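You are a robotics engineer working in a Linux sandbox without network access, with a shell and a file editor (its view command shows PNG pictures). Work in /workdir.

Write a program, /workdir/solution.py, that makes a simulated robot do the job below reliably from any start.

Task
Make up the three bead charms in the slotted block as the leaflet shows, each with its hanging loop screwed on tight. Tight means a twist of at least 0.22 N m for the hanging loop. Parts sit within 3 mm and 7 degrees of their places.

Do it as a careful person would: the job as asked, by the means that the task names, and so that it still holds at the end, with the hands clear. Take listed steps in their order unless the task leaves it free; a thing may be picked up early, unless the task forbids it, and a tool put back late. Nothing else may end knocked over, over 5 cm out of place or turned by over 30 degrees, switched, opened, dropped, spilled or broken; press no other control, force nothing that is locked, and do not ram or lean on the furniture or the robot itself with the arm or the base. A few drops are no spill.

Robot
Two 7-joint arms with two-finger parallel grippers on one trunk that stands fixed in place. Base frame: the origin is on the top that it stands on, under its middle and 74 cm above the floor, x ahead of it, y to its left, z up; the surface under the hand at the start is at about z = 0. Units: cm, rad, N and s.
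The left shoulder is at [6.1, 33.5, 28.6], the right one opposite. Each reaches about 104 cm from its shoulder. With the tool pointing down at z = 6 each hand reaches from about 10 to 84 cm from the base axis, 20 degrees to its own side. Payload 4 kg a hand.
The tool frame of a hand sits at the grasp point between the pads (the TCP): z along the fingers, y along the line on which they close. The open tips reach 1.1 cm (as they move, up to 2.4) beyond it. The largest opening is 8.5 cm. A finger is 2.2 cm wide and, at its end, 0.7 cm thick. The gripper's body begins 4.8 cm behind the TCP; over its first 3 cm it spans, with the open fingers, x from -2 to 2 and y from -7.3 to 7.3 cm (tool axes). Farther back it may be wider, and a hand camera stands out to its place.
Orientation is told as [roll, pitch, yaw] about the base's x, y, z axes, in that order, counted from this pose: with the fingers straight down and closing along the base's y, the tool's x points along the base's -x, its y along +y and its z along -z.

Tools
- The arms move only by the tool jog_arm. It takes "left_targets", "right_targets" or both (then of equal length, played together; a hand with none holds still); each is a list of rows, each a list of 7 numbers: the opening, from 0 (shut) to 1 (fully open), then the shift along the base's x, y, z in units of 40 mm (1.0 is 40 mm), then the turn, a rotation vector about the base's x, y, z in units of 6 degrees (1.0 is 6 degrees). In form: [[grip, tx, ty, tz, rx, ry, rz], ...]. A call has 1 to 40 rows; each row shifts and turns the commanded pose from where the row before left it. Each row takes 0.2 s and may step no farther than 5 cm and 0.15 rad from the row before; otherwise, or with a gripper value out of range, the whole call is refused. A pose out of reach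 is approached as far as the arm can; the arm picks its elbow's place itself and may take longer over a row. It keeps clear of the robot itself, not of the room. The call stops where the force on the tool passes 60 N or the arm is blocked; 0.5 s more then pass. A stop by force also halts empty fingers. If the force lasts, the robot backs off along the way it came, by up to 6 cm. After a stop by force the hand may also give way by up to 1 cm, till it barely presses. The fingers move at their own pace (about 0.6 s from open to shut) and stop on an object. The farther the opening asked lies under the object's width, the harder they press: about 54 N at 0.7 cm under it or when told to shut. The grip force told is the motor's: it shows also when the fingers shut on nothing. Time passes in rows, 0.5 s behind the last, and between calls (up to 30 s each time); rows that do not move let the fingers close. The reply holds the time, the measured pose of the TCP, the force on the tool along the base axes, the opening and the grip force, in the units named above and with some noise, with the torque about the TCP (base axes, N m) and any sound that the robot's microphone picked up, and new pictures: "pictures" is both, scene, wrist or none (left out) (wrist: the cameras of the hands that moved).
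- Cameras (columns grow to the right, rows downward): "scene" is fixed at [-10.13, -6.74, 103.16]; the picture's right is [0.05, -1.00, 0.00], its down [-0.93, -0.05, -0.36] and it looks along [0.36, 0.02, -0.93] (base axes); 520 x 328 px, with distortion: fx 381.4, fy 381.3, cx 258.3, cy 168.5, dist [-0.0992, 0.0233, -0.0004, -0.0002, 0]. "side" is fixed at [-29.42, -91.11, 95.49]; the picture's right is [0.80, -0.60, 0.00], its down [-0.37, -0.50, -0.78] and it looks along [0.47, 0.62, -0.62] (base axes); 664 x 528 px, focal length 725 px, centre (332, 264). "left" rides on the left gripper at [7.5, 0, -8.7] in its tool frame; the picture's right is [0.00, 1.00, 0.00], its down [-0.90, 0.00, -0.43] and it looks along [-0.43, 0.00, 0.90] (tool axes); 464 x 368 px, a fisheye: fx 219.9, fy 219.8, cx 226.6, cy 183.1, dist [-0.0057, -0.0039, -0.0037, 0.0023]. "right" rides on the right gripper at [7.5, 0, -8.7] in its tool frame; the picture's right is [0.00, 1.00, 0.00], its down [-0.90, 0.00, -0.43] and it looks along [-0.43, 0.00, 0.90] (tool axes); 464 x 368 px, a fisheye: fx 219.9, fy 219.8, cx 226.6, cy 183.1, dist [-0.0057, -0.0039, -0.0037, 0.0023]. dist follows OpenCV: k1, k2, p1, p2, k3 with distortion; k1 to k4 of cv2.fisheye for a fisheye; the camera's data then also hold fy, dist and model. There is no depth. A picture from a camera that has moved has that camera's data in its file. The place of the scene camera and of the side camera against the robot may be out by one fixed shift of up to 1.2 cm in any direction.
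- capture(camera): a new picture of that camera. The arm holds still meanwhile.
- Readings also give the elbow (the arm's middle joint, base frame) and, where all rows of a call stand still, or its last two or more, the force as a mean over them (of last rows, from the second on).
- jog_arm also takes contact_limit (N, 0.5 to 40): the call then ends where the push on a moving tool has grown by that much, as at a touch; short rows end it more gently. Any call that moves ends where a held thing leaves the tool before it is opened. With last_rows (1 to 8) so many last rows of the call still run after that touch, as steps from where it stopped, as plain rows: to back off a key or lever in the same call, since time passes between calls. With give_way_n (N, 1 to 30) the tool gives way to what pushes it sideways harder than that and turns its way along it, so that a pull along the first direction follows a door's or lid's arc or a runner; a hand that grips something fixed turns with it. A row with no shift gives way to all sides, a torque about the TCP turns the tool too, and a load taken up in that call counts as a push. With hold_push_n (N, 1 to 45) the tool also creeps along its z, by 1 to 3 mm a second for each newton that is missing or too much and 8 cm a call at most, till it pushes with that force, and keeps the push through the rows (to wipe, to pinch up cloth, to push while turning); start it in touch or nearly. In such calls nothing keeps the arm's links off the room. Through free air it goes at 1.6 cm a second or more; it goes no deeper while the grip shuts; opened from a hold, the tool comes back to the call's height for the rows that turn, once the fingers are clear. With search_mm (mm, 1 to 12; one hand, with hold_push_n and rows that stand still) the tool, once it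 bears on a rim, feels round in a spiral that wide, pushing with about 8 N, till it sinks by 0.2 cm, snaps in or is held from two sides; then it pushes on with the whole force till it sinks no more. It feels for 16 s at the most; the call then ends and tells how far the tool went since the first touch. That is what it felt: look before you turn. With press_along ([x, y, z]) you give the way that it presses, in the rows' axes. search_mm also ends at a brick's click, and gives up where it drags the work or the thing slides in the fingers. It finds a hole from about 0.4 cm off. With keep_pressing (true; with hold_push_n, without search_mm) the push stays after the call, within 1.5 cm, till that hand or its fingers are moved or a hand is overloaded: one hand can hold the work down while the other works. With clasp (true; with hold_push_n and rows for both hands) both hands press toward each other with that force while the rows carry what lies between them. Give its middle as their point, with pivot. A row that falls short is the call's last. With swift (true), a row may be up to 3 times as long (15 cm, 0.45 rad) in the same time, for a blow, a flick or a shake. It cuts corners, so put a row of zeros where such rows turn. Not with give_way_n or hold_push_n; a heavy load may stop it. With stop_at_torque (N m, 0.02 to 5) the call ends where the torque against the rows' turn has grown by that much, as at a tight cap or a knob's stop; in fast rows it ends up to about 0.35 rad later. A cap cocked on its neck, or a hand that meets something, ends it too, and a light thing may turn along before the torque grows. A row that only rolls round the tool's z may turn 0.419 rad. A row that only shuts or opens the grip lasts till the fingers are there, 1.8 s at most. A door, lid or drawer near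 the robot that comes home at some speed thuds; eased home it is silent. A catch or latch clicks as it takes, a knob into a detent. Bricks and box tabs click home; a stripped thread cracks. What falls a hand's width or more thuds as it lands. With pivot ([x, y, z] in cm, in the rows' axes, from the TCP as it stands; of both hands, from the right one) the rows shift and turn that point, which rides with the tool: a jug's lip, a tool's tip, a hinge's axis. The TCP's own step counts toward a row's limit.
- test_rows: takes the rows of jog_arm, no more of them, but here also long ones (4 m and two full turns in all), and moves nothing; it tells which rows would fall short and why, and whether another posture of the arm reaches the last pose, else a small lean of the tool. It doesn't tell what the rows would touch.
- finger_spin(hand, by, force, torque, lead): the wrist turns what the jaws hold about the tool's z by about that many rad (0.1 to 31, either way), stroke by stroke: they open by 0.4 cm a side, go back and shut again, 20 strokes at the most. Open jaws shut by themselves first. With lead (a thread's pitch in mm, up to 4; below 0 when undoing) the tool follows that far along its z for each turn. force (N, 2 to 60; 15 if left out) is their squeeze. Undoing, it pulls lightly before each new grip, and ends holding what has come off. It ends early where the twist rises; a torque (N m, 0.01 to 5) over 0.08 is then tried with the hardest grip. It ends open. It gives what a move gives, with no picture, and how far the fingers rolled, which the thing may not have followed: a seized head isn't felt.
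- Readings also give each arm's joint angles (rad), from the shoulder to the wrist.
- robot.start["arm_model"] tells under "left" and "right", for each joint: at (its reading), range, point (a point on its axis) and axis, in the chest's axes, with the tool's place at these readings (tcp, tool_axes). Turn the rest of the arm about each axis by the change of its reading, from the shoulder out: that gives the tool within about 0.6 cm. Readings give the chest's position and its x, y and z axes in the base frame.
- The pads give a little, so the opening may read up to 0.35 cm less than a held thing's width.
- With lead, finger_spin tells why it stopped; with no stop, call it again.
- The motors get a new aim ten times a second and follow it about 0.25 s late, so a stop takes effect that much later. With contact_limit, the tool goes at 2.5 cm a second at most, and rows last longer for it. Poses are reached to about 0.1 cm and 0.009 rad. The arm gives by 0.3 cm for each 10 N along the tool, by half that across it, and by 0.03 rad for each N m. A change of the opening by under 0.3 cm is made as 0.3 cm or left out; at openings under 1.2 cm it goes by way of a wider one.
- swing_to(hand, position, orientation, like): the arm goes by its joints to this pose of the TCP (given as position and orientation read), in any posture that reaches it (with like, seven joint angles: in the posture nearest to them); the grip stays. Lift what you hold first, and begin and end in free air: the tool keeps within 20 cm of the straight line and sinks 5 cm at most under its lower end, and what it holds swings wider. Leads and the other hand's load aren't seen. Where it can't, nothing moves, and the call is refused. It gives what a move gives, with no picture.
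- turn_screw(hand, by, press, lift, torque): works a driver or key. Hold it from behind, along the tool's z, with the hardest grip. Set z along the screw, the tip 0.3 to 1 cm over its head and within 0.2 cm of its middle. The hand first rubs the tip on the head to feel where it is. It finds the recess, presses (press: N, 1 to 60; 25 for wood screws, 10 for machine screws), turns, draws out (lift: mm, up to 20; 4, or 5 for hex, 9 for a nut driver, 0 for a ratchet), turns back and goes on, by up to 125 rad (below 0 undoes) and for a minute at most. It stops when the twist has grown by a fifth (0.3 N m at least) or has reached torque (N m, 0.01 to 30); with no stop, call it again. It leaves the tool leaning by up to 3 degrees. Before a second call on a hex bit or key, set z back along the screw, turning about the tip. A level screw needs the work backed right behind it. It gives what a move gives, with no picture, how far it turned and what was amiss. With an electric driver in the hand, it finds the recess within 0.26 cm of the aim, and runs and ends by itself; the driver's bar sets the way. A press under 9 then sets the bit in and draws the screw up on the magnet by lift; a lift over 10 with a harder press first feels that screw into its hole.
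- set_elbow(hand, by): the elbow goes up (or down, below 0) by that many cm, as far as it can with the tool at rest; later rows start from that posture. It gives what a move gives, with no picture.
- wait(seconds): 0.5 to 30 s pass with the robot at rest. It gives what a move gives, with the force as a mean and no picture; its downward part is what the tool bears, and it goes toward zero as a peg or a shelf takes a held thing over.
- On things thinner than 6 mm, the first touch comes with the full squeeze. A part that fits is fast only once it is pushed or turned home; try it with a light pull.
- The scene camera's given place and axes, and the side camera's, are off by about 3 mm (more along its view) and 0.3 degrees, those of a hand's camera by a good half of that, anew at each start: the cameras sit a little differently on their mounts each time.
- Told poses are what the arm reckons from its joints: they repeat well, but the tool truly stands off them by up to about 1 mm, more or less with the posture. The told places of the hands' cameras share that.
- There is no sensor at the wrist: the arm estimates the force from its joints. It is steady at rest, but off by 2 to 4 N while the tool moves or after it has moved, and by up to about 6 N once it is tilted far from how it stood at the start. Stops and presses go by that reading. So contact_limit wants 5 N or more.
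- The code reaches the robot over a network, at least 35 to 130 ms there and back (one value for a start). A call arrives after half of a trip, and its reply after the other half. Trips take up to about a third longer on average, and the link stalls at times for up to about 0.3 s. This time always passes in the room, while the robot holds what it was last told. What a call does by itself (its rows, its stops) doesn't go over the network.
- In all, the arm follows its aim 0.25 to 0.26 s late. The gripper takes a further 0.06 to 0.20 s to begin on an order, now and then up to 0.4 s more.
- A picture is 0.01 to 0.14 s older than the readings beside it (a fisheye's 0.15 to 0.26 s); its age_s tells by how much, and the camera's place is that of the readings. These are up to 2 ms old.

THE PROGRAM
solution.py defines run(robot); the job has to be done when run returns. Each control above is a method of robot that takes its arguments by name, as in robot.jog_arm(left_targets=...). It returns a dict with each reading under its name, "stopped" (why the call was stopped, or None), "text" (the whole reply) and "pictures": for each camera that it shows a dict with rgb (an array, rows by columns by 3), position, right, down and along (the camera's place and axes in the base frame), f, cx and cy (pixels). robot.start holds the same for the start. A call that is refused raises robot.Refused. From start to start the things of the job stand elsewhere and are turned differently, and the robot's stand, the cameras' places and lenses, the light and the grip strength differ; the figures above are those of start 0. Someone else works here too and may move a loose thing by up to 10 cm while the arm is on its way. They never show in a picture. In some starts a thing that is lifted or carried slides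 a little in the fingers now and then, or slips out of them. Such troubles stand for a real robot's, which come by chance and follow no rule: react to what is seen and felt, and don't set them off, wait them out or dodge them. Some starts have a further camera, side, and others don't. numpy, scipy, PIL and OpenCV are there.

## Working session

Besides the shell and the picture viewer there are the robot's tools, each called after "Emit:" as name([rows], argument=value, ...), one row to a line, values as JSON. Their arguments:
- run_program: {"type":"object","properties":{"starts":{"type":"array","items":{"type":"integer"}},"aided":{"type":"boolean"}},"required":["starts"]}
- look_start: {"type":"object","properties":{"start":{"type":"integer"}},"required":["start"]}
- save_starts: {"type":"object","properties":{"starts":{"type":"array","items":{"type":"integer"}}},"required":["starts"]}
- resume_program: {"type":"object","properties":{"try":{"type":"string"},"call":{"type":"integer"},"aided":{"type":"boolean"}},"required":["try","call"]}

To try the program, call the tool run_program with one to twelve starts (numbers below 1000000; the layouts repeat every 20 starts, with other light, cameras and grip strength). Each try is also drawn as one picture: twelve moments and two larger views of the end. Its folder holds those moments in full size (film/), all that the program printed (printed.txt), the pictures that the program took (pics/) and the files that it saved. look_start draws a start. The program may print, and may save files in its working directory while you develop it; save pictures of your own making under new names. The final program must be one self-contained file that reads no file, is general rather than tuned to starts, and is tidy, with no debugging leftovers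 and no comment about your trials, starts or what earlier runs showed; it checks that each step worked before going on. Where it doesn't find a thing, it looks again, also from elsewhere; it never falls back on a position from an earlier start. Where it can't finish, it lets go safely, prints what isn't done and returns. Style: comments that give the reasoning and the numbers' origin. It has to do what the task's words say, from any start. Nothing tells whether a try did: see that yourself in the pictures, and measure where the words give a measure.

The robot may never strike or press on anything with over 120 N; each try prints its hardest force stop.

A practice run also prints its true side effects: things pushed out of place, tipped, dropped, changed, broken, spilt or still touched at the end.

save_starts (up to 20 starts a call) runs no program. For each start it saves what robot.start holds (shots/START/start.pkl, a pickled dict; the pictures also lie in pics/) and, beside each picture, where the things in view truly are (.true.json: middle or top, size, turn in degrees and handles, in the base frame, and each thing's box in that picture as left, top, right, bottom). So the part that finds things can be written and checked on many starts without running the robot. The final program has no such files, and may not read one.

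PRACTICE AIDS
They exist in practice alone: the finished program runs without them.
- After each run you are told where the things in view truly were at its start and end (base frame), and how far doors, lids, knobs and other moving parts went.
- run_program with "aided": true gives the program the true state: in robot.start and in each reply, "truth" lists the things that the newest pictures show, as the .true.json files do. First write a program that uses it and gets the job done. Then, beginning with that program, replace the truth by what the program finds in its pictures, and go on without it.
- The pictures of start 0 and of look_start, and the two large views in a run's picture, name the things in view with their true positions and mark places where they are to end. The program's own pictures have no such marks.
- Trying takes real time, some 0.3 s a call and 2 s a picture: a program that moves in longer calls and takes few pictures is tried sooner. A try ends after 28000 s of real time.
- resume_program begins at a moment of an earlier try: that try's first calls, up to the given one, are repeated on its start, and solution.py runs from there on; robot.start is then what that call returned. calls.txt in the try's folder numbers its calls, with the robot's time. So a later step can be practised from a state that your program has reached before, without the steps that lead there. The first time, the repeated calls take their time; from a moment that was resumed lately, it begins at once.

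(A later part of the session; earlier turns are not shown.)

View /workdir/v/scenes0.png

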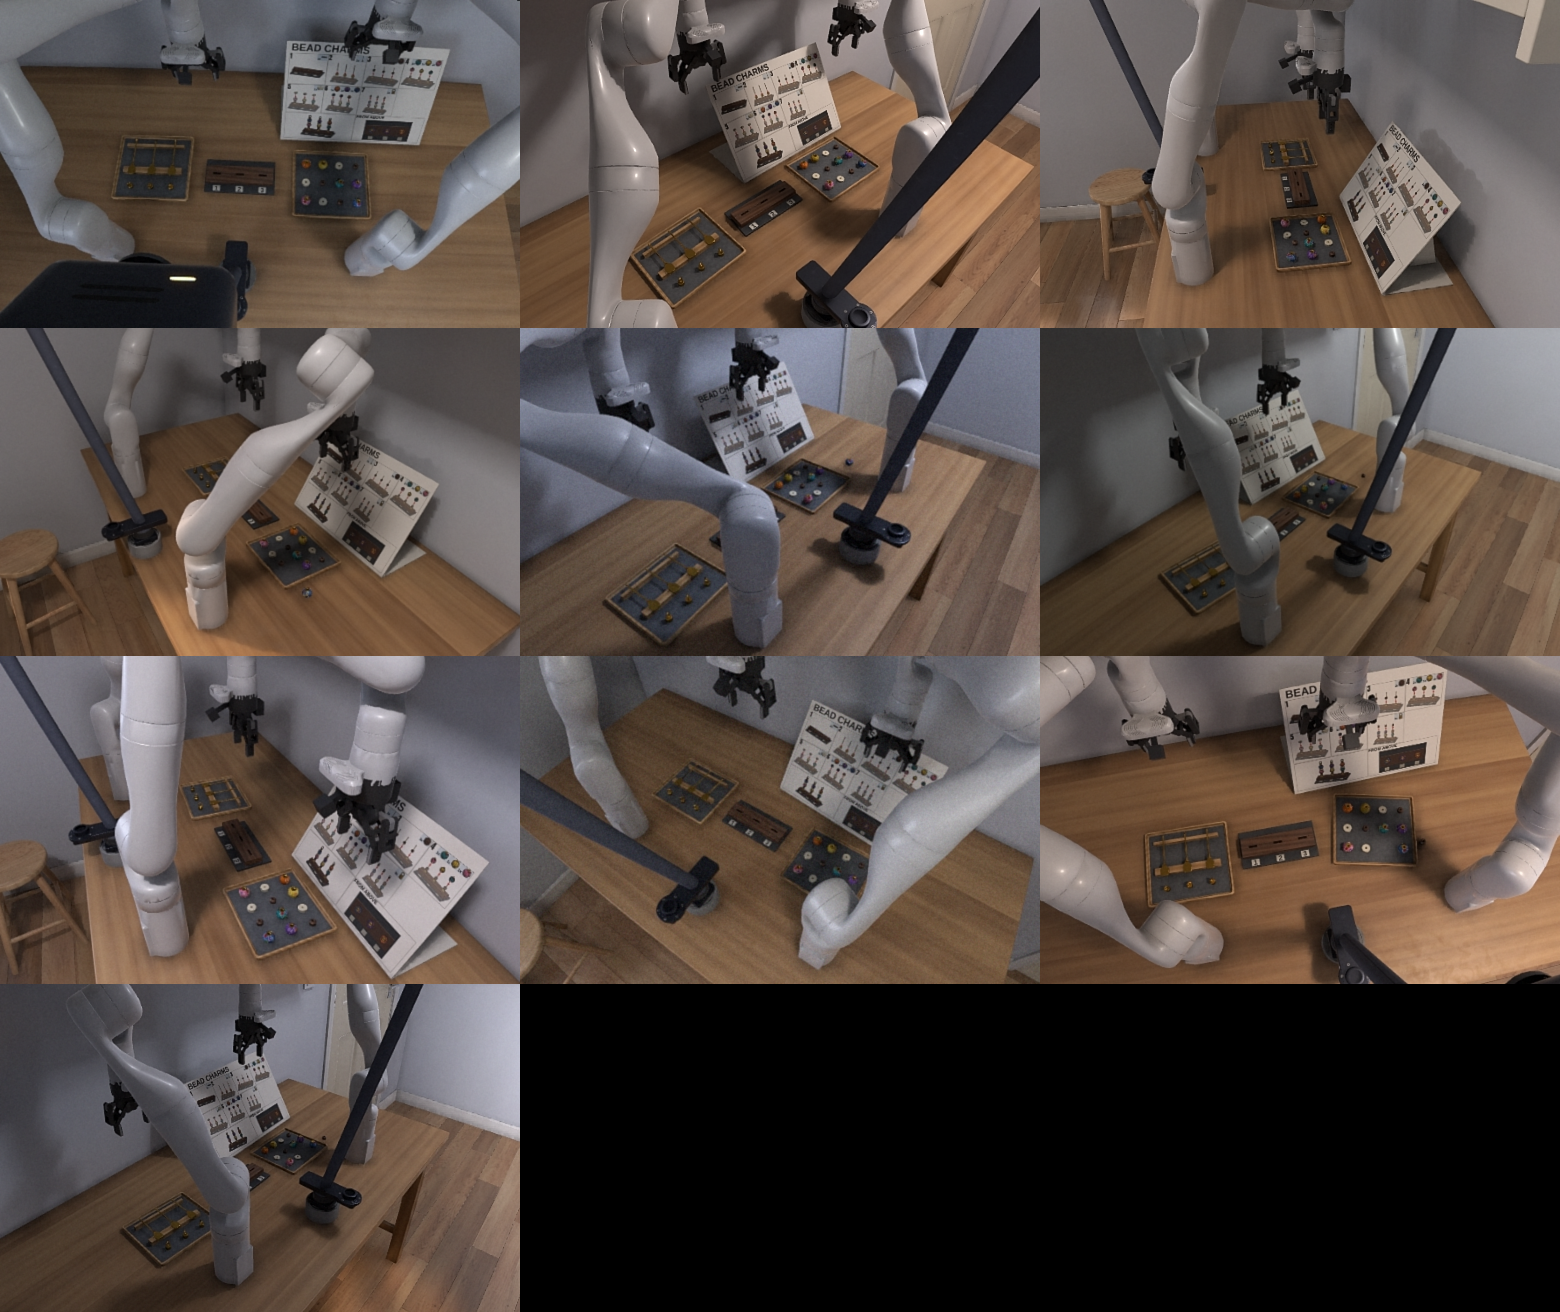

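View /workdir/v/scenes1.png

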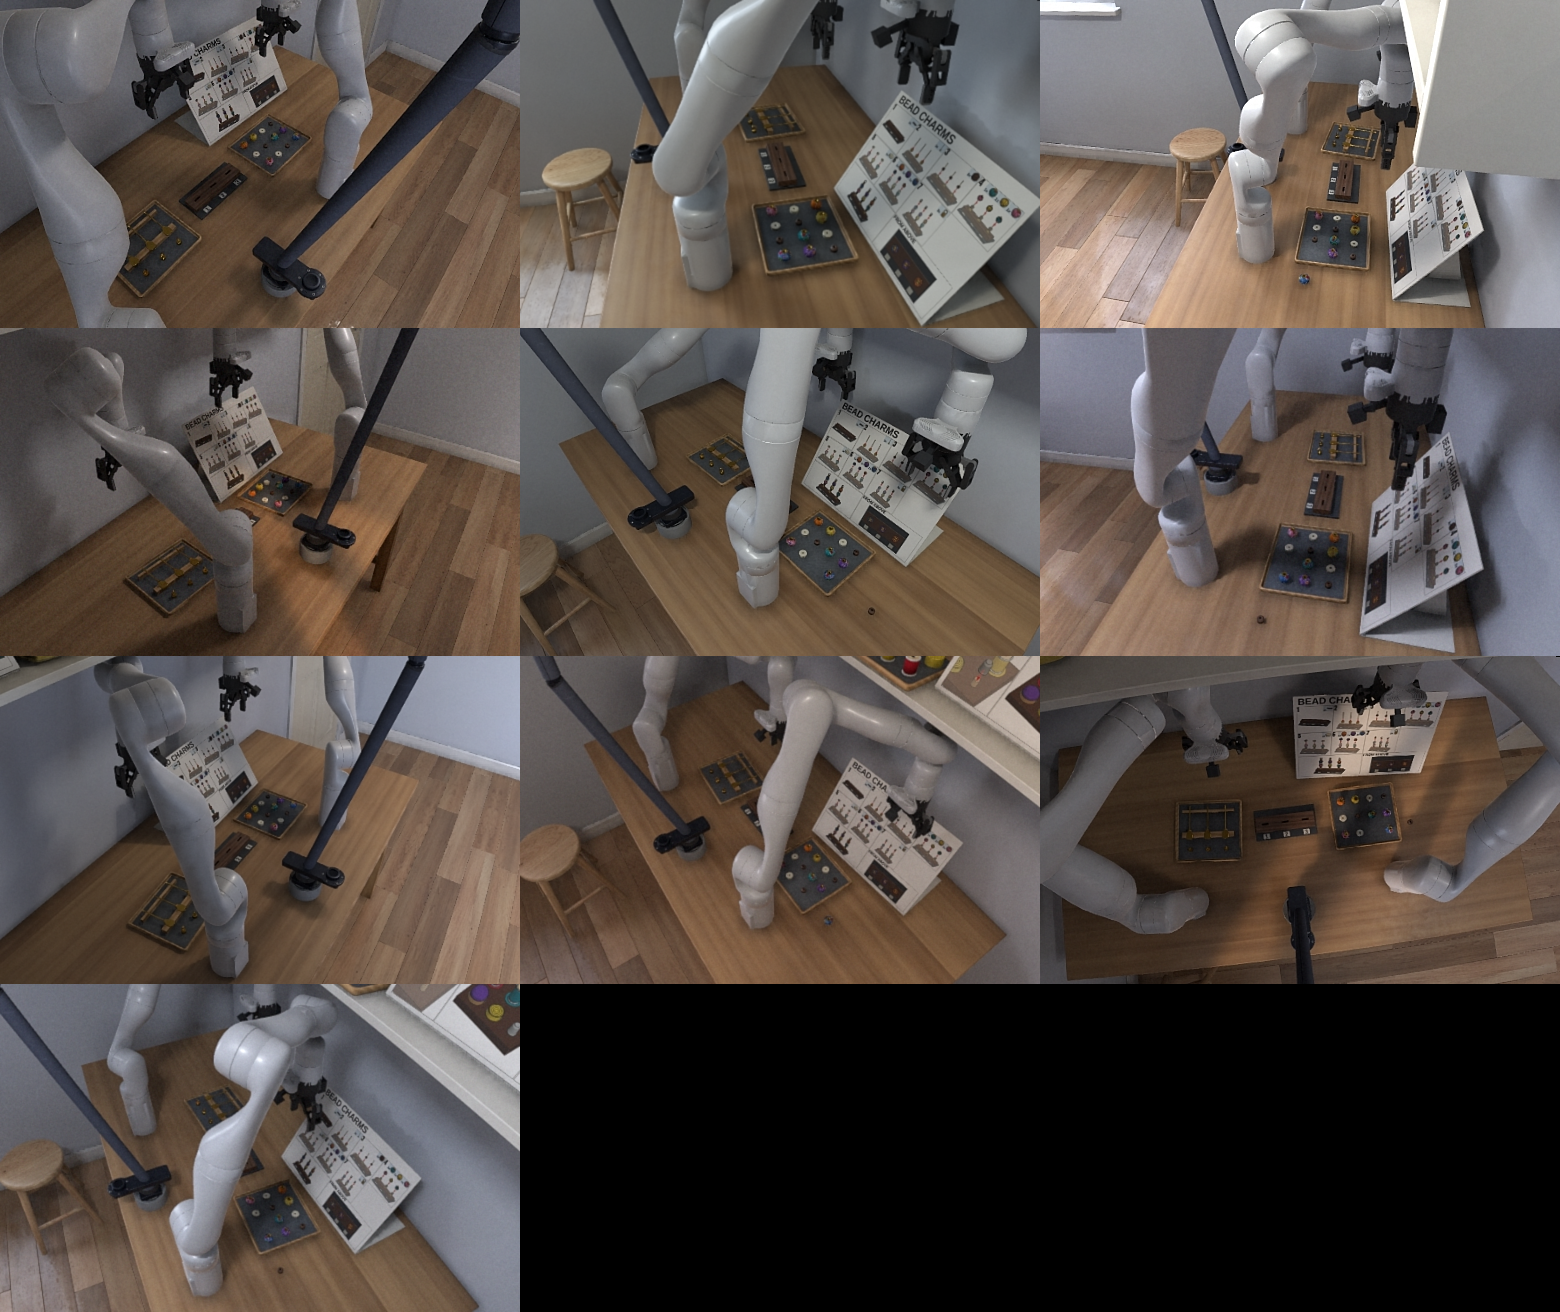

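```bash
cd /workdir; python3 -c "
import json,glob,pickle
for s in range(20):
    T={}
    for f in glob.glob(f'shots/{s}/pics/*.true.json'):
        for t in json.load(open(f))['things']:
            T[(t['name'],tuple(t['centre']))]=t
    d=pickle.load(open(f'shots/{s}/start.pkl','rb'))
    print('==',s,d['left_position'],d['left_orientation'],d['right_position'],d['right_orientation'],d['chest position'],list(d['pictures']), d['pictures']['left']['f'],d['pictures']['left']['rgb'].shape)
    names=sorted(set(k[0] for k in T))
    for n in names:
        print('  ',n[:9],' '.join(f\"({k[1][0]},{k[1][1]},{k[1][2]}|{T[k].get('yaw'):.0f}{'' if T[k].get('tilt')==0 else ' t%d'%T[k].get('tilt')})\" for k in sorted(T) if k[0]==n))
"
```

```text
== 0 [44.46, 11.75, 25.68] [0.0, 0.0, 0.0] [45.83, -29.25, 34.04] [0.0, 0.0, 0.0] [0.0, 0.01, 28.57] ['scene', 'right', 'left', 'side'] 219.9 (368, 464, 3)
   charm bar (32.0,26.4,2.2|-89 t90) (32.0,32.3,2.2|-89 t90) (32.1,20.6,2.2|-89 t90)
   confetti  (21.2,-32.2,1.8|-140) (21.2,-17.8,1.8|-180) (26.7,-32.2,1.8|-90) (26.7,-27.4,1.8|-80) (32.2,-22.6,1.8|-130) (32.2,-17.8,1.8|-40)
   dark wood (21.2,-27.4,1.2|-150) (26.7,-22.6,1.2|160) (32.2,-32.2,1.2|-100)
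   hanging l (23.3,32.1,1.9|-64)
   spacer di (21.2,-22.6,1.0|-60) (26.7,-17.8,1.0|-110) (32.2,-27.4,1.0|-160)
== 1 [53.96, -6.41, 30.58] [0.0, 0.0, 0.0] [50.69, -56.94, 25.98] [0.0, -0.002, 0.0] [0.0, -0.01, 28.57] ['scene', 'right', 'left', 'side'] 219.9 (368, 464, 3)
   charm bar (34.7,21.4,2.2|-85 t90) (35.2,15.6,2.2|-85 t90) (35.7,9.7,2.2|-85 t90)
   confetti  (26.2,-42.2,1.8|-140) (26.2,-27.8,1.8|-180) (31.7,-42.2,1.8|-90) (31.7,-37.4,1.8|-80) (37.2,-32.6,1.8|-130) (37.2,-27.8,1.8|-40)
   dark wood (26.2,-37.4,1.2|-150) (31.7,-32.6,1.2|160) (37.2,-42.2,1.2|-100)
   hanging l (26.1,20.6,1.9|-60)
   spacer di (26.2,-32.6,1.0|-60) (31.7,-27.8,1.0|-110) (37.2,-37.4,1.0|-160)
== 2 [43.17, 15.89, 29.12] [0.0, 0.0, 0.0] [42.0, -18.83, 34.06] [-0.001, -0.002, 0.0] [0.02, -0.01, 28.57] ['scene', 'right', 'left', 'side'] 219.9 (368, 464, 3)
   charm bar (39.6,19.2,2.2|-90 t90) (39.6,25.1,2.2|-90 t90) (39.6,30.9,2.2|-90 t90)
   confetti  (31.2,-32.2,1.8|-140) (31.2,-17.8,1.8|-180) (36.7,-32.2,1.8|-90) (36.7,-27.4,1.8|-80) (42.2,-22.6,1.8|-130) (42.2,-17.8,1.8|-40)
   dark wood (32.9,-26.3,1.2|16) (36.7,-22.6,1.2|160) (42.2,-32.2,1.2|-100)
   hanging l (30.9,30.9,1.9|-65)
   spacer di (31.2,-22.6,1.0|-60) (36.7,-17.8,1.0|-110) (42.2,-27.4,1.0|-160)
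== 3 [44.1, 12.93, 33.3] [-0.002, 0.0, 0.0] [47.47, -26.53, 29.81] [0.0, -0.002, 0.0] [-0.01, 0.01, 28.57] ['scene', 'right', 'left', 'side'] 219.9 (368, 464, 3)
   charm bar (39.4,21.2,2.2|-90 t90) (39.4,27.0,2.2|-90 t90) (39.4,32.9,2.2|-90 t90)
   confetti  (30.9,-40.3,1.3|60) (31.2,-17.8,1.8|-180) (36.7,-32.2,1.8|-90) (36.7,-27.4,1.8|-80) (42.2,-22.6,1.8|-130) (42.2,-17.8,1.8|-40)
   dark wood (31.2,-27.4,1.2|-150) (36.7,-22.6,1.2|160) (42.2,-32.2,1.2|-100)
   hanging l (30.7,32.8,1.9|-65)
   spacer di (31.2,-22.6,1.0|-60) (36.7,-17.8,1.0|-110) (42.2,-27.4,1.0|-160)
== 4 [45.56, 29.66, 26.51] [0.0, 0.0, 0.002] [44.61, -11.06, 27.42] [0.0, 0.002, 0.0] [-0.01, -0.01, 28.57] ['scene', 'right', 'left', 'side'] 219.9 (368, 464, 3)
   charm bar (29.7,44.0,2.2|-87 t90) (30.1,38.2,2.2|-87 t90) (30.4,32.4,2.2|-87 t90)
   confetti  (21.2,-7.8,1.8|-180) (22.3,-33.8,1.3|161) (26.7,-22.2,1.8|-90) (26.7,-17.4,1.8|-80) (32.2,-12.6,1.8|-130) (32.2,-7.8,1.8|-40)
   dark wood (22.8,-16.7,1.2|169) (26.7,-12.6,1.2|160) (32.2,-22.2,1.2|-100)
   hanging l (21.1,43.5,1.9|-62)
   spacer di (21.2,-12.6,1.0|-60) (26.7,-7.8,1.0|-110) (32.2,-17.4,1.0|-160)
== 5 [43.13, 15.91, 27.34] [0.0, 0.0, 0.002] [42.32, -17.97, 32.07] [0.0, 0.0, 0.0] [0.01, -0.01, 28.56] ['scene', 'right', 'left', 'side'] 219.9 (368, 464, 3)
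   charm bar (31.0,21.3,2.2|-99 t90) (32.0,27.1,2.2|-99 t90) (32.9,32.8,2.2|-99 t90)
   confetti  (21.4,-17.2,1.8|-177) (22.1,-31.6,1.8|-137) (27.3,-26.5,1.8|-77) (27.6,-31.3,1.8|-87) (32.4,-16.7,1.8|-37) (32.6,-21.5,1.8|-127)
   dark wood (21.0,-43.9,0.7|21) (27.1,-21.7,1.2|163) (33.1,-31.1,1.2|-97)
   hanging l (24.4,34.2,1.9|-74)
   spacer di (21.6,-22.0,1.0|-57) (26.9,-17.0,1.0|-107) (32.8,-26.3,1.0|-157)
== 6 [37.59, 0.56, 26.16] [0.0, 0.0, 0.002] [40.69, -47.23, 27.5] [0.0, 0.0, 0.002] [-0.01, -0.02, 28.59] ['scene', 'right', 'left', 'side'] 219.9 (368, 464, 3)
   charm bar (35.6,12.0,2.2|-93 t90) (35.9,17.8,2.2|-93 t90) (36.3,23.7,2.2|-93 t90)
   confetti  (26.2,-42.2,1.8|-140) (26.2,-27.8,1.8|-180) (31.7,-42.2,1.8|-90) (31.7,-37.4,1.8|-80) (37.2,-32.6,1.8|-130) (37.2,-27.8,1.8|-40)
   dark wood (26.2,-37.4,1.2|-150) (31.7,-32.6,1.2|160) (37.2,-42.2,1.2|-100)
   hanging l (27.6,24.1,1.9|-68)
   spacer di (26.2,-32.6,1.0|-60) (31.7,-27.8,1.0|-110) (37.2,-37.4,1.0|-160)
== 7 [36.81, 7.85, 34.87] [0.0, 0.0, 0.0] [47.98, -25.49, 26.01] [0.0, 0.002, 0.0] [0.02, -0.02, 28.56] ['scene', 'right', 'left', 'side'] 219.9 (368, 464, 3)
   charm bar (30.5,20.4,2.2|-90 t90) (30.5,26.2,2.2|-90 t90) (30.5,32.1,2.2|-90 t90)
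   confetti  (21.2,-32.2,1.8|-140) (21.2,-17.8,1.8|-180) (26.7,-32.2,1.8|-90) (26.7,-27.4,1.8|-80) (32.2,-22.6,1.8|-130) (32.2,-17.8,1.8|-40)
   dark wood (21.2,-27.4,1.2|-150) (26.7,-22.6,1.2|160) (32.2,-32.2,1.2|-100)
   hanging l (21.8,32.0,1.9|-65)
   spacer di (21.2,-22.6,1.0|-60) (26.7,-17.8,1.0|-110) (32.2,-27.4,1.0|-160)
== 8 [45.17, 30.35, 28.23] [0.002, -0.003, 0.002] [37.41, -3.89, 33.67] [0.0, 0.002, 0.0] [0.0, 0.0, 28.59] ['scene', 'right', 'left', 'side'] 219.9 (368, 464, 3)
   charm bar (29.5,28.9,2.2|-91 t90) (29.6,34.8,2.2|-91 t90) (29.7,40.6,2.2|-91 t90)
   confetti  (20.2,-20.7,1.8|-152) (23.2,-6.6,1.8|168) (25.5,-21.9,1.8|-102) (26.6,-17.2,1.8|-92) (33.0,-13.7,1.8|-142) (34.0,-9.0,1.8|-52)
   dark wood (21.2,-26.7,0.7|131) (27.6,-12.5,1.2|148) (30.9,-23.0,1.2|-112)
   hanging l (21.0,40.7,1.9|-66)
   spacer di (22.2,-11.3,1.0|-72) (28.6,-7.8,1.0|-122) (31.9,-18.4,1.0|-172)
== 9 [46.05, 28.96, 26.4] [0.005, -0.007, -0.004] [42.51, -17.62, 32.81] [0.004, 0.0, 0.0] [0.0, -0.01, 28.58] ['scene', 'right', 'left', 'side'] 219.9 (368, 464, 3)
   charm bar (31.6,26.8,2.2|-94 t90) (32.1,32.6,2.2|-94 t90) (32.5,38.5,2.2|-94 t90)
   confetti  (21.2,-27.2,1.8|-140) (21.2,-12.8,1.8|-180) (26.7,-27.2,1.8|-90) (26.7,-22.4,1.8|-80) (32.2,-17.6,1.8|-130) (32.2,-12.8,1.8|-40)
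   dark wood (21.1,-35.0,0.7|-166) (26.7,-17.6,1.2|160) (32.2,-27.2,1.2|-100)
   hanging l (23.9,39.1,1.9|-69)
   spacer di (21.2,-17.6,1.0|-60) (26.7,-12.8,1.0|-110) (32.2,-22.4,1.0|-160)
== 10 [37.47, -3.87, 34.65] [0.0, 0.0, 0.001] [43.86, -50.08, 25.38] [0.0, 0.0, 0.0] [0.0, -0.01, 28.58] ['scene', 'right', 'left', 'side'] 219.9 (368, 464, 3)
   charm bar (35.4,22.1,2.2|-88 t90) (35.5,16.2,2.2|-88 t90) (35.7,10.4,2.2|-88 t90)
   confetti  (26.2,-42.2,1.8|-140) (26.2,-27.8,1.8|-180) (31.7,-42.2,1.8|-90) (31.7,-37.4,1.8|-80) (37.2,-32.6,1.8|-130) (37.2,-27.8,1.8|-40)
   dark wood (26.2,-37.4,1.2|-150) (31.7,-32.6,1.2|160) (37.2,-42.2,1.2|-100)
   hanging l (26.7,21.8,1.9|-63)
   spacer di (26.2,-32.6,1.0|-60) (31.7,-27.8,1.0|-110) (37.2,-37.4,1.0|-160)
== 11 [42.68, 17.27, 27.82] [0.0, 0.0, 0.002] [47.45, -26.48, 34.63] [0.0, 0.0, 0.002] [-0.0, 0.0, 28.58] ['scene', 'right', 'left', 'side'] 219.9 (368, 464, 3)
   charm bar (30.7,33.8,2.2|-85 t90) (31.3,28.0,2.2|-85 t90) (31.8,22.1,2.2|-85 t90)
   confetti  (21.7,-32.7,1.8|-140) (21.7,-18.3,1.8|-180) (27.2,-32.7,1.8|-90) (27.2,-27.9,1.8|-80) (32.7,-23.0,1.8|-130) (32.7,-18.2,1.8|-40)
   dark wood (21.7,-27.9,1.2|-150) (27.2,-23.1,1.2|160) (32.7,-32.6,1.2|-100)
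   hanging l (22.1,32.9,1.9|-60)
   spacer di (21.7,-23.1,1.0|-60) (27.2,-18.3,1.0|-110) (32.7,-27.8,1.0|-160)
== 12 [43.74, 14.27, 30.14] [0.002, -0.003, -0.005] [36.99, -27.32, 32.27] [0.0, 0.0, 0.0] [0.02, 0.01, 28.59] ['scene', 'right', 'left', 'side'] 219.9 (368, 464, 3)
   charm bar (31.0,20.7,2.2|-97 t90) (31.7,26.5,2.2|-97 t90) (32.5,32.3,2.2|-97 t90)
   confetti  (20.3,-41.5,1.3|20) (21.2,-17.8,1.8|-180) (26.7,-32.2,1.8|-90) (26.7,-27.4,1.8|-80) (32.2,-22.6,1.8|-130) (32.2,-17.8,1.8|-40)
   dark wood (21.2,-27.4,1.2|-150) (26.7,-22.6,1.2|160) (32.2,-32.2,1.2|-100)
   hanging l (23.9,33.4,1.9|-72)
   spacer di (21.2,-22.6,1.0|-60) (26.7,-17.8,1.0|-110) (32.2,-27.4,1.0|-160)
== 13 [46.68, 27.81, 25.44] [0.002, 0.002, 0.002] [43.38, -15.16, 34.06] [0.0, 0.0, 0.0] [-0.01, 0.01, 28.58] ['scene', 'right', 'left', 'side'] 219.9 (368, 464, 3)
   charm bar (30.9,24.5,2.2|-97 t90) (31.6,30.3,2.2|-97 t90) (32.3,36.1,2.2|-97 t90)
   confetti  (21.2,-27.2,1.8|-140) (21.2,-12.8,1.8|-180) (26.7,-27.2,1.8|-90) (26.7,-22.4,1.8|-80) (32.2,-17.6,1.8|-130) (32.2,-12.8,1.8|-40)
   dark wood (21.2,-22.4,1.2|-150) (26.7,-17.6,1.2|160) (32.2,-27.2,1.2|-100)
   hanging l (23.7,37.1,1.9|-72)
   spacer di (21.2,-17.6,1.0|-60) (26.7,-12.8,1.0|-110) (32.2,-22.4,1.0|-160)
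== 14 [58.73, -5.92, 24.62] [0.0, 0.0, 0.0] [39.11, -50.45, 29.72] [0.0, 0.0, -0.002] [-0.0, 0.0, 28.59] ['scene', 'right', 'left', 'side'] 219.9 (368, 464, 3)
   charm bar (31.5,21.5,2.2|-87 t90) (31.9,15.6,2.2|-87 t90) (32.2,9.8,2.2|-87 t90)
   confetti  (21.2,-42.2,1.8|-140) (21.2,-27.8,1.8|-180) (26.7,-42.2,1.8|-90) (26.7,-37.4,1.8|-80) (32.2,-32.6,1.8|-130) (32.2,-27.8,1.8|-40)
   dark wood (22.1,-55.7,0.7|-40) (26.7,-32.6,1.2|160) (32.2,-42.2,1.2|-100)
   hanging l (22.9,20.9,1.9|-62)
   spacer di (21.2,-32.6,1.0|-60) (26.7,-27.8,1.0|-110) (32.2,-37.4,1.0|-160)
== 15 [43.54, 14.95, 25.27] [-0.001, -0.001, 0.002] [47.02, -27.26, 31.5] [0.0, -0.002, 0.0] [0.0, -0.0, 28.57] ['scene', 'right', 'left', 'side'] 219.9 (368, 464, 3)
   charm bar (36.6,34.8,2.2|-87 t90) (36.8,28.9,2.2|-87 t90) (37.1,23.1,2.2|-87 t90)
   confetti  (26.2,-17.8,1.8|-180) (27.0,-32.2,1.8|-4) (31.7,-32.2,1.8|-90) (31.7,-27.4,1.8|-80) (37.2,-22.6,1.8|-130) (37.2,-17.8,1.8|-40)
   dark wood (24.0,-43.0,0.7|129) (31.7,-22.6,1.2|160) (37.2,-32.2,1.2|-100)
   hanging l (27.9,34.3,1.9|-62)
   spacer di (26.2,-22.6,1.0|-60) (31.7,-17.8,1.0|-110) (37.2,-27.4,1.0|-160)
== 16 [42.58, 17.32, 33.93] [0.0, 0.0, 0.0] [44.91, -30.59, 33.6] [0.0, 0.0, 0.0] [-0.01, -0.0, 28.59] ['scene', 'right', 'left', 'side'] 219.9 (368, 464, 3)
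   charm bar (30.0,33.2,2.2|-84 t90) (30.6,27.4,2.2|-84 t90) (31.1,21.6,2.2|-84 t90)
   confetti  (21.2,-32.2,1.8|-140) (21.2,-17.8,1.8|-180) (26.7,-32.2,1.8|-90) (26.7,-27.4,1.8|-80) (32.2,-22.6,1.8|-130) (32.2,-17.8,1.8|-40)
   dark wood (21.2,-27.4,1.2|-150) (26.7,-22.6,1.2|160) (32.2,-32.2,1.2|-100)
   hanging l (21.4,32.3,1.9|-59)
   spacer di (21.2,-22.6,1.0|-60) (26.7,-17.8,1.0|-110) (32.2,-27.4,1.0|-160)
== 17 [37.61, 1.08, 24.9] [-0.002, 0.0, 0.0] [49.44, -42.89, 25.0] [-0.002, -0.002, 0.004] [-0.0, 0.01, 28.57] ['scene', 'right', 'left', 'side'] 219.9 (368, 464, 3)
   charm bar (30.1,14.8,2.2|-95 t90) (30.6,20.6,2.2|-95 t90) (31.1,26.4,2.2|-95 t90)
   confetti  (21.2,-22.8,1.8|-180) (22.0,-46.9,1.3|-12) (26.7,-37.2,1.8|-90) (26.7,-32.4,1.8|-80) (32.2,-27.6,1.8|-130) (32.2,-22.8,1.8|-40)
   dark wood (21.8,-34.5,1.2|-28) (26.7,-27.6,1.2|160) (32.2,-37.2,1.2|-100)
   hanging l (22.4,27.0,1.9|-70)
   spacer di (21.2,-27.6,1.0|-60) (26.7,-22.8,1.0|-110) (32.2,-32.4,1.0|-160)
== 18 [43.7, 14.35, 27.52] [-0.002, -0.001, 0.0] [47.99, -25.54, 32.76] [0.0, -0.002, 0.002] [0.01, -0.0, 28.58] ['scene', 'right', 'left', 'side'] 219.9 (368, 464, 3)
   charm bar (30.3,20.1,2.2|-95 t90) (30.8,25.9,2.2|-95 t90) (31.4,31.8,2.2|-95 t90)
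   confetti  (21.2,-32.2,1.8|-140) (21.2,-17.8,1.8|-180) (26.7,-32.2,1.8|-90) (26.7,-27.4,1.8|-80) (32.2,-22.6,1.8|-130) (32.2,-17.8,1.8|-40)
   dark wood (22.7,-39.7,0.7|10) (26.7,-22.6,1.2|160) (32.2,-32.2,1.2|-100)
   hanging l (22.7,32.5,1.9|-70)
   spacer di (21.2,-22.6,1.0|-60) (26.7,-17.8,1.0|-110) (32.2,-27.4,1.0|-160)
== 19 [53.19, 29.39, 26.91] [0.0, -0.001, 0.002] [43.94, -13.72, 29.71] [0.0, -0.002, 0.0] [-0.0, -0.0, 28.57] ['scene', 'right', 'left', 'side'] 219.9 (368, 464, 3)
   charm bar (36.8,36.4,2.2|-86 t90) (37.2,30.5,2.2|-86 t90) (37.7,24.7,2.2|-86 t90)
   confetti  (27.0,-29.1,1.8|-143) (27.6,-14.8,1.8|177) (32.5,-29.4,1.8|-93) (32.7,-24.6,1.8|-83) (38.4,-20.0,1.8|-133) (38.6,-15.2,1.8|-43)
   dark wood (25.7,-39.2,0.7|77) (32.9,-19.8,1.2|157) (38.0,-29.6,1.2|-103)
   hanging l (28.2,35.6,1.9|-61)
   spacer di (27.4,-19.6,1.0|-63) (33.1,-15.0,1.0|-113) (38.2,-24.8,1.0|-163)
```

```bash
cd /workdir; cat > lib.py <<'EOF'
import numpy as np, cv2, pickle, json
from PIL import Image
def axes(p):
    R=np.array([p['right'],p['down'],p['along']],float)
    u,_,vt=np.linalg.svd(R); return u@vt
def project(p,X):
    X=np.asarray(X,float); c=(X-np.asarray(p['position']))@axes(p).T
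    f=p['f']; fy=p.get('fy',f); m=p.get('model'); d=p.get('dist')
    if m=='fisheye':
        r=np.hypot(c[...,0],c[...,1]); th=np.arctan2(r,c[...,2]); t2=th*th
        td=th*(1+t2*(d[0]+t2*(d[1]+t2*(d[2]+t2*d[3])))); s=td/np.maximum(r,1e-9)
        x,y=c[...,0]*s,c[...,1]*s
    else:
        x,y=c[...,0]/c[...,2],c[...,1]/c[...,2]
        if d is not None:
            r2=x*x+y*y; k=1+r2*(d[0]+r2*(d[1]+r2*d[4]))
            x,y=x*k+2*d[2]*x*y+d[3]*(r2+2*x*x), y*k+d[2]*(r2+2*y*y)+2*d[3]*x*y
    return np.stack([x*f+p['cx'],y*fy+p['cy']],-1)
def ray(p,uv):
    uv=np.asarray(uv,float); f=p['f']; fy=p.get('fy',f); m=p.get('model'); d=p.get('dist')
    x=(uv[...,0]-p['cx'])/f; y=(uv[...,1]-p['cy'])/fy
    if m=='fisheye':
        td=np.hypot(x,y); th=td.copy()
        for _ in range(8):
            t2=th*th; th=td/(1+t2*(d[0]+t2*(d[1]+t2*(d[2]+t2*d[3]))))
        s=np.sin(th)/np.maximum(td,1e-9); v=np.stack([x*s,y*s,np.cos(th)],-1)
    else:
        x0,y0=x.copy(),y.copy()
        if d is not None:
            for _ in range(10):
                r2=x*x+y*y; k=1+r2*(d[0]+r2*(d[1]+r2*d[4]))
                x,y=(x0-2*d[2]*x*y-d[3]*(r2+2*x*x))/k,(y0-d[2]*(r2+2*y*y)-2*d[3]*x*y)/k
        v=np.stack([x,y,np.ones_like(x)],-1); v/=np.linalg.norm(v,axis=-1,keepdims=True)
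    return v@axes(p)
def on_plane(p,uv,z):
    v=ray(p,uv); o=np.asarray(p['position']); return o+v*((z-o[2])/v[...,2])[...,None]
def tri(obs):
    A=np.zeros((3,3)); b=np.zeros(3)
    for p,uv in obs:
        v=ray(p,uv); M=np.eye(3)-np.outer(v,v); A+=M; b+=M@np.asarray(p['position'])
    return np.linalg.solve(A,b)
def ortho(p,x0,x1,y0,y1,z,ppc=20):
    xs=np.arange(x1,x0,-1/ppc); ys=np.arange(y1,y0,-1/ppc)
    X=np.stack([*np.meshgrid(xs,ys,indexing='ij'),np.full((len(xs),len(ys)),z)],-1)
    uv=project(p,X).astype(np.float32)
    return cv2.remap(p['rgb'],uv[...,0],uv[...,1],cv2.INTER_CUBIC)
def start(s): return pickle.load(open(f'/workdir/shots/{s}/start.pkl','rb'))
def save(name,a,scale=1):
    im=Image.fromarray(np.clip(a,0,255).astype(np.uint8))
    if scale!=1: im=im.resize((int(im.width*scale),int(im.height*scale)),Image.BICUBIC)
    im.save(f'/workdir/v/{name}.png')
def loadpic(path):
    p=json.load(open(path.replace('.png','.json'))); p['rgb']=np.array(Image.open(path).convert('RGB')); return p
def gain(a,g=1.6): return np.clip(255*(a/255.)**(1/g),0,255).astype(np.uint8)
EOF
python3 -c "
from lib import *
P=start(0)['pictures']; a,b=P['scene'],P['side']
for u,v in [((561,278),(735,622)),((839,290),(1063,893)),((574,82),(865,345)),((900,98),(1257,578))]:
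    print(tri([(a,np.array(u)/2),(b,np.array(v)/2)]))
for u in [(415,319),(550,324),(548,389),(409,383),(100,133),(960,167)]: print(on_plane(a,np.array(u)/2,0.3))
print(on_plane(b,np.array([305,740])/2,0.3))
"
```

```text
[ 40.06459727 -10.80059513  -0.42386641]
[ 39.64619695 -52.5520272    0.98595535]
[ 54.79034373 -10.58382732  25.83480263]
[ 54.95676709 -52.45322168  26.16237117]
[32.03514824 10.34282536  0.3       ]
[32.26778717 -9.41067885  0.3       ]
[22.34434531 -9.48828945  0.3       ]
[22.19732922 10.21345915  0.3       ]
[63.13178602 67.25299497  0.3       ]
[ 63.91044078 -76.31234755   0.3       ]
[-1.00894799 -0.427102    0.3       ]
```

```bash
cd /workdir; cat > base.py <<'EOF'
import numpy as np, pickle
from scipy.spatial.transform import Rotation as Rot
R0=np.diag([-1.,1,-1])
def rpy(r,p,y): return Rot.from_euler('xyz',[r,p,y]).as_matrix()@R0
def deg(r,p,y): return rpy(*np.radians([r,p,y]))
class Hand:
    def __init__(s,robot,side):
        s.robot,s.side=robot,side; s.read(robot.start); s.grip=min(1,s.open/8.5); s.sync()
    def read(s,r):
        s.last=r; s.p=np.array(r[s.side+'_position']); s.R=rpy(*r[s.side+'_orientation'])
        s.open=r[s.side+'_opening']; s.F=np.array(r[s.side+'_ft_force']); s.T=np.array(r[s.side+'_ft_torque'])
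    def sync(s): s.cp,s.cR=s.p.copy(),s.R.copy()
    def rows(s,p,R,grip,step,n=None):
        d=p-s.cp; w=Rot.from_matrix(R@s.cR.T).as_rotvec()
        n=n or int(max(1,np.ceil(np.linalg.norm(d)/step),np.ceil(np.linalg.norm(w)/0.14)))
        return [[grip,*(d/n/4),*(w/n/np.radians(6))]]*n
    def go(s,p=None,R=None,grip=None,step=3.,n=None,still=0,verbose=False,**kw):
        p=s.cp if p is None else np.array(p,float); R=s.cR if R is None else R
        if grip is not None: s.grip=grip
        rows=s.rows(p,R,s.grip,step,n)+[[s.grip,0,0,0,0,0,0]]*still
        kw.setdefault('pictures','none')
        for i in range(0,len(rows),40):
            r=s.robot.jog_arm(**{s.side+'_targets':[[float(x) for x in q] for q in rows[i:i+40]]},**kw)
            s.read(r)
            if r['stopped']: break
        s.cp,s.cR=p.copy(),R.copy()
        if r['stopped']: s.sync()
        e=Rot.from_matrix(s.R@R.T).as_rotvec()
        print(s.side,'t',r['time_s'],'aim',p.round(2),'err',(s.p-p).round(2),np.degrees(e).round(1),'F',s.F,'T',s.T,'open',s.open,r[s.side+'_grip_force'],r['stopped'] or '')
        if verbose: print(r['text'])
        return r
    def pic(s,name=None,cam=None):
        r=s.robot.capture(camera=cam or s.side); p=r['pictures'][cam or s.side]
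        p=dict(p); 
        if s.side+'_position' in r: s.read(r)
        p['tcp']=s.p.copy(); p['R']=s.R.copy(); p['truth']=r.get('truth'); p['open']=s.open
        if name: pickle.dump(p,open(name+'.pkl','wb'))
        return p
EOF
cat > e1.py <<'EOF'
def run(robot):
    L,R=Hand(robot,'left'),Hand(robot,'right')
    print(robot.start.get('truth'))
    r=R.go([35,-30,32],deg(0,0,0),verbose=True)
    n=np.array([-.866,0,.5]); up=np.array([.5,0,.866]); c=np.array([47.4,-31.6,13])
    i=0
    for v in (7,-1):
        for y in ((13,0,-13) if v>0 else (-13,0,13)):
            R.go(c+n*5+up*(v+3)+[0,y,0],deg(0,-33,0)); R.pic(f'leaf{i}'); i+=1
    R.go([30,-25,20],deg(0,0,0)); R.pic('beads0')
    R.go([28,-25,10],deg(0,0,0)); R.pic('beads1')
    R.go([26.7,-27.4,5],deg(0,0,0)); R.pic('beads2')
    R.go([28,-30,20],deg(0,0,0))
    L.go([28,0,20],deg(0,0,0)); L.pic('block0')
    L.go([28,0,8]); L.pic('block1')
    L.go([28,0,6]); L.pic('block2')
    L.go([28,26,15]); L.pic('bars0')
    L.go([32,26.4,6]); L.pic('bars1')
    L.go([23.3,26.4,6]); L.pic('loops1')
    L.go([23.3,26.4,7],deg(0,-30,0)); L.pic('loops2')
    L.go([26,26.4,7],deg(0,-30,0)); L.pic('loops3')
    L.go([28,26,20],deg(0,0,0)); L.pic('f0')
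    for g in (.5,.25,0): 
        L.go(grip=g,still=3); L.pic(f'f{g}')
EOF
cat base.py e1.py > solution.py
```

```text
(no output)
```

Emit:
run_program(starts=[0], aided=true)

```text
start 0: the program ran to its end; ended at 45 s after 44 calls; force stops 0; side effects: none; picture: runs/002_start0/film.png
truly, at the start (base frame, cm): charm bar middle [32.0, 32.3, 2.2], turned -89.0 degrees; dark wooden bead middle [26.7, -22.6, 1.2], turned 160.0 degrees; confetti bead middle [21.2, -17.8, 1.8], turned -180.0 degrees; spacer disc middle [32.2, -27.4, 1.0], turned -160.0 degrees; confetti bead middle [21.2, -32.2, 1.8], turned -140.0 degrees; charm bar middle [32.0, 26.4, 2.2], turned -89.0 degrees; dark wooden bead middle [21.2, -27.4, 1.2], turned -150.0 degrees; confetti bead middle [32.2, -22.6, 1.8], turned -130.0 degrees; spacer disc middle [26.7, -17.8, 1.0], turned -110.0 degrees; confetti bead middle [26.7, -32.2, 1.8], turned -90.0 degrees; charm bar middle [32.1, 20.6, 2.2], turned -89.0 degrees; dark wooden bead middle [32.2, -32.2, 1.2], turned -100.0 degrees; confetti bead middle [26.7, -27.4, 1.8], turned -80.0 degrees; spacer disc middle [21.2, -22.6, 1.0], turned -60.0 degrees; confetti bead middle [32.2, -17.8, 1.8], turned -40.0 degrees; hanging loop middle [23.3, 32.1, 1.9], turned -64.0 degrees
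truly, at the end (base frame, cm): charm bar middle [32.0, 32.3, 2.2], turned -89.0 degrees; dark wooden bead middle [26.7, -22.6, 1.2], turned 160.0 degrees; confetti bead middle [21.2, -17.8, 1.8], turned -180.0 degrees; spacer disc middle [32.2, -27.4, 1.0], turned -160.0 degrees; confetti bead middle [21.2, -32.2, 1.8], turned -140.0 degrees; charm bar middle [32.0, 26.4, 2.2], turned -89.0 degrees; dark wooden bead middle [21.2, -27.4, 1.2], turned -150.0 degrees; confetti bead middle [32.2, -22.6, 1.8], turned -130.0 degrees; spacer disc middle [26.7, -17.8, 1.0], turned -110.0 degrees; confetti bead middle [26.7, -32.2, 1.8], turned -90.0 degrees; charm bar middle [32.1, 20.6, 2.2], turned -89.0 degrees; dark wooden bead middle [32.2, -32.2, 1.2], turned -100.0 degrees; confetti bead middle [26.7, -27.4, 1.8], turned -80.0 degrees; spacer disc middle [21.2, -22.6, 1.0], turned -60.0 degrees; confetti bead middle [32.2, -17.8, 1.8], turned -40.0 degrees; hanging loop middle [23.3, 32.1, 1.9], turned -64.0 degrees
 err [ 0.   -0.05  0.  ] [ 0.   0.1 -0.1] F [ 1.1  0.2 -3. ] T [-0.15 -0.28  0.27] open 8.5 0.0 
right t 8.4 aim [ 44.07 -44.6   17.23] err [0.03 0.06 0.07] [-0.1 -0.  -0.1] F [ 1.6 -0.4 -2. ] T [0.05 0.09 0.44] open 8.5 0.0 
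right t 10.7 aim [ 44.07 -31.6   17.23] err [0.01 0.01 0.06] [-0.1  0.1 -0.2] F [ 0.8 -1.5 -3.1] T [-0.06 -0.24  0.31] open 8.5 0.0 
right t 12.6 aim [ 44.07 -18.6   17.23] err [0.02 0.08 0.02] [-0.1  0.1 -0.2] F [ 1.6 -1.1 -3. ] T [ 0.01 -0.16  0.32] open 8.5 0.0 
right t 14.5 aim [ 30. -25.  20.] err [-0.12 -0.04  0.07] [ 0.2 -0.1  0.3] F [ 1.3  0.7 -2.2] T [-0.03  0.19  0.09] open 8.5 0.0 
right t 16.1 aim [ 28. -25.  10.] err [-0.03 -0.03 -0.02] [-0.   0.1  0.2] F [ 0.3 -0.1  0.7] T [0.18 0.13 0.14] open 8.5 0.0 
right t 21.9 aim [ 26.7 -27.4   5. ] err [0.28 0.41 0.86] [-0.3  0.1  0.3] F [ 0.3  0.7 -2.1] T [-0.04 -0.06 -0.1 ] open 8.5 0.0 
right t 23.8 aim [ 28. -30.  20.] err [0.26 0.41 0.93] [-0.2 -0.   0.3] F [ 1.4  0.2 -2.7] T [0.07 0.09 0.05] open 8.5 0.1 
left t 25.9 aim [28.  0. 20.] err [-0.06 -0.03 -0.03] [ 0.1 -0.1  0. ] F [ 1.2  0.7 -0.8] T [-0.03  0.35  0.18] open 8.5 0.1 
left t 27.6 aim [28.  0.  8.] err [-0.1  -0.06 -0.03] [0. 0. 0.] F [ 1.   0.9 -0.3] T [0.07 0.27 0.14] open 8.5 0.0 
left t 28.4 aim [28.  0.  6.] err [-0.02 -0.07  0.  ] [0. 0. 0.] F [ 0.6 -0.5 -0.7] T [0.17 0.11 0.2 ] open 8.5 0.1 
left t 31.1 aim [28. 26. 15.] err [-0.03 -0.04  0.  ] [-0.2  0.   0. ] F [ 1.4 -2.  -2.1] T [0.4  0.25 0.11] open 8.5 0.1 
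left t 32.6 aim [32.  26.4  6. ] err [-0.1  -0.03  0.  ] [-0.1  0.2 -0.1] F [ 0.1  0.3 -1.2] T [0.01 0.04 0.09] open 8.5 0.1 
left t 35.2 aim [23.3 26.4  6. ] err [ 3.77 -0.04  0.02] [ 0.1 -0.1  0. ] F [ 0.7  0.9 -1.6] T [0.02 0.17 0.06] open 8.5 0.0 
left t 36.1 aim [23.3 26.4  7. ] err [ 3.76 -0.04 -0.97] [ 0.1 29.9  0. ] F [ 0.6  0.7 -1.6] T [0.03 0.18 0.07] open 8.5 0.1 
left t 36.9 aim [26.  26.4  7. ] err [ 3.77 -0.02 -0.96] [-0.  30.1  0.1] F [ 0.5  0.1 -2. ] T [-0.02  0.06  0.23] open 8.5 0.1 
left t 38.9 aim [28. 26. 20.] err [ 3.78 -0.07 -0.96] [-0.2 30.   0. ] F [ 2.1 -1.8 -0.5] T [ 0.28  0.44 -0.05] open 8.5 0.0 
left t 40.7 aim [28. 26. 20.] err [ 3.79 -0.06 -0.98] [-0.1 30.1  0.1] F [ 1.9 -1.9 -0.4] T [ 0.29  0.41 -0.04] open 4.29 0.1 
left t 42.6 aim [28. 26. 20.] err [ 3.79 -0.07 -0.98] [-0.1 30.1  0.1] F [ 2.  -1.8 -0.4] T [ 0.27  0.43 -0.05] open 2.15 0.2 
left t 44.5 aim [28. 26. 20.] err [ 3.79 -0.06 -0.98] [-0.1 30.1  0.1] F [ 2.1 -1.9 -0.6] T [ 0.3   0.46 -0.07] open 0.0 43.5
```

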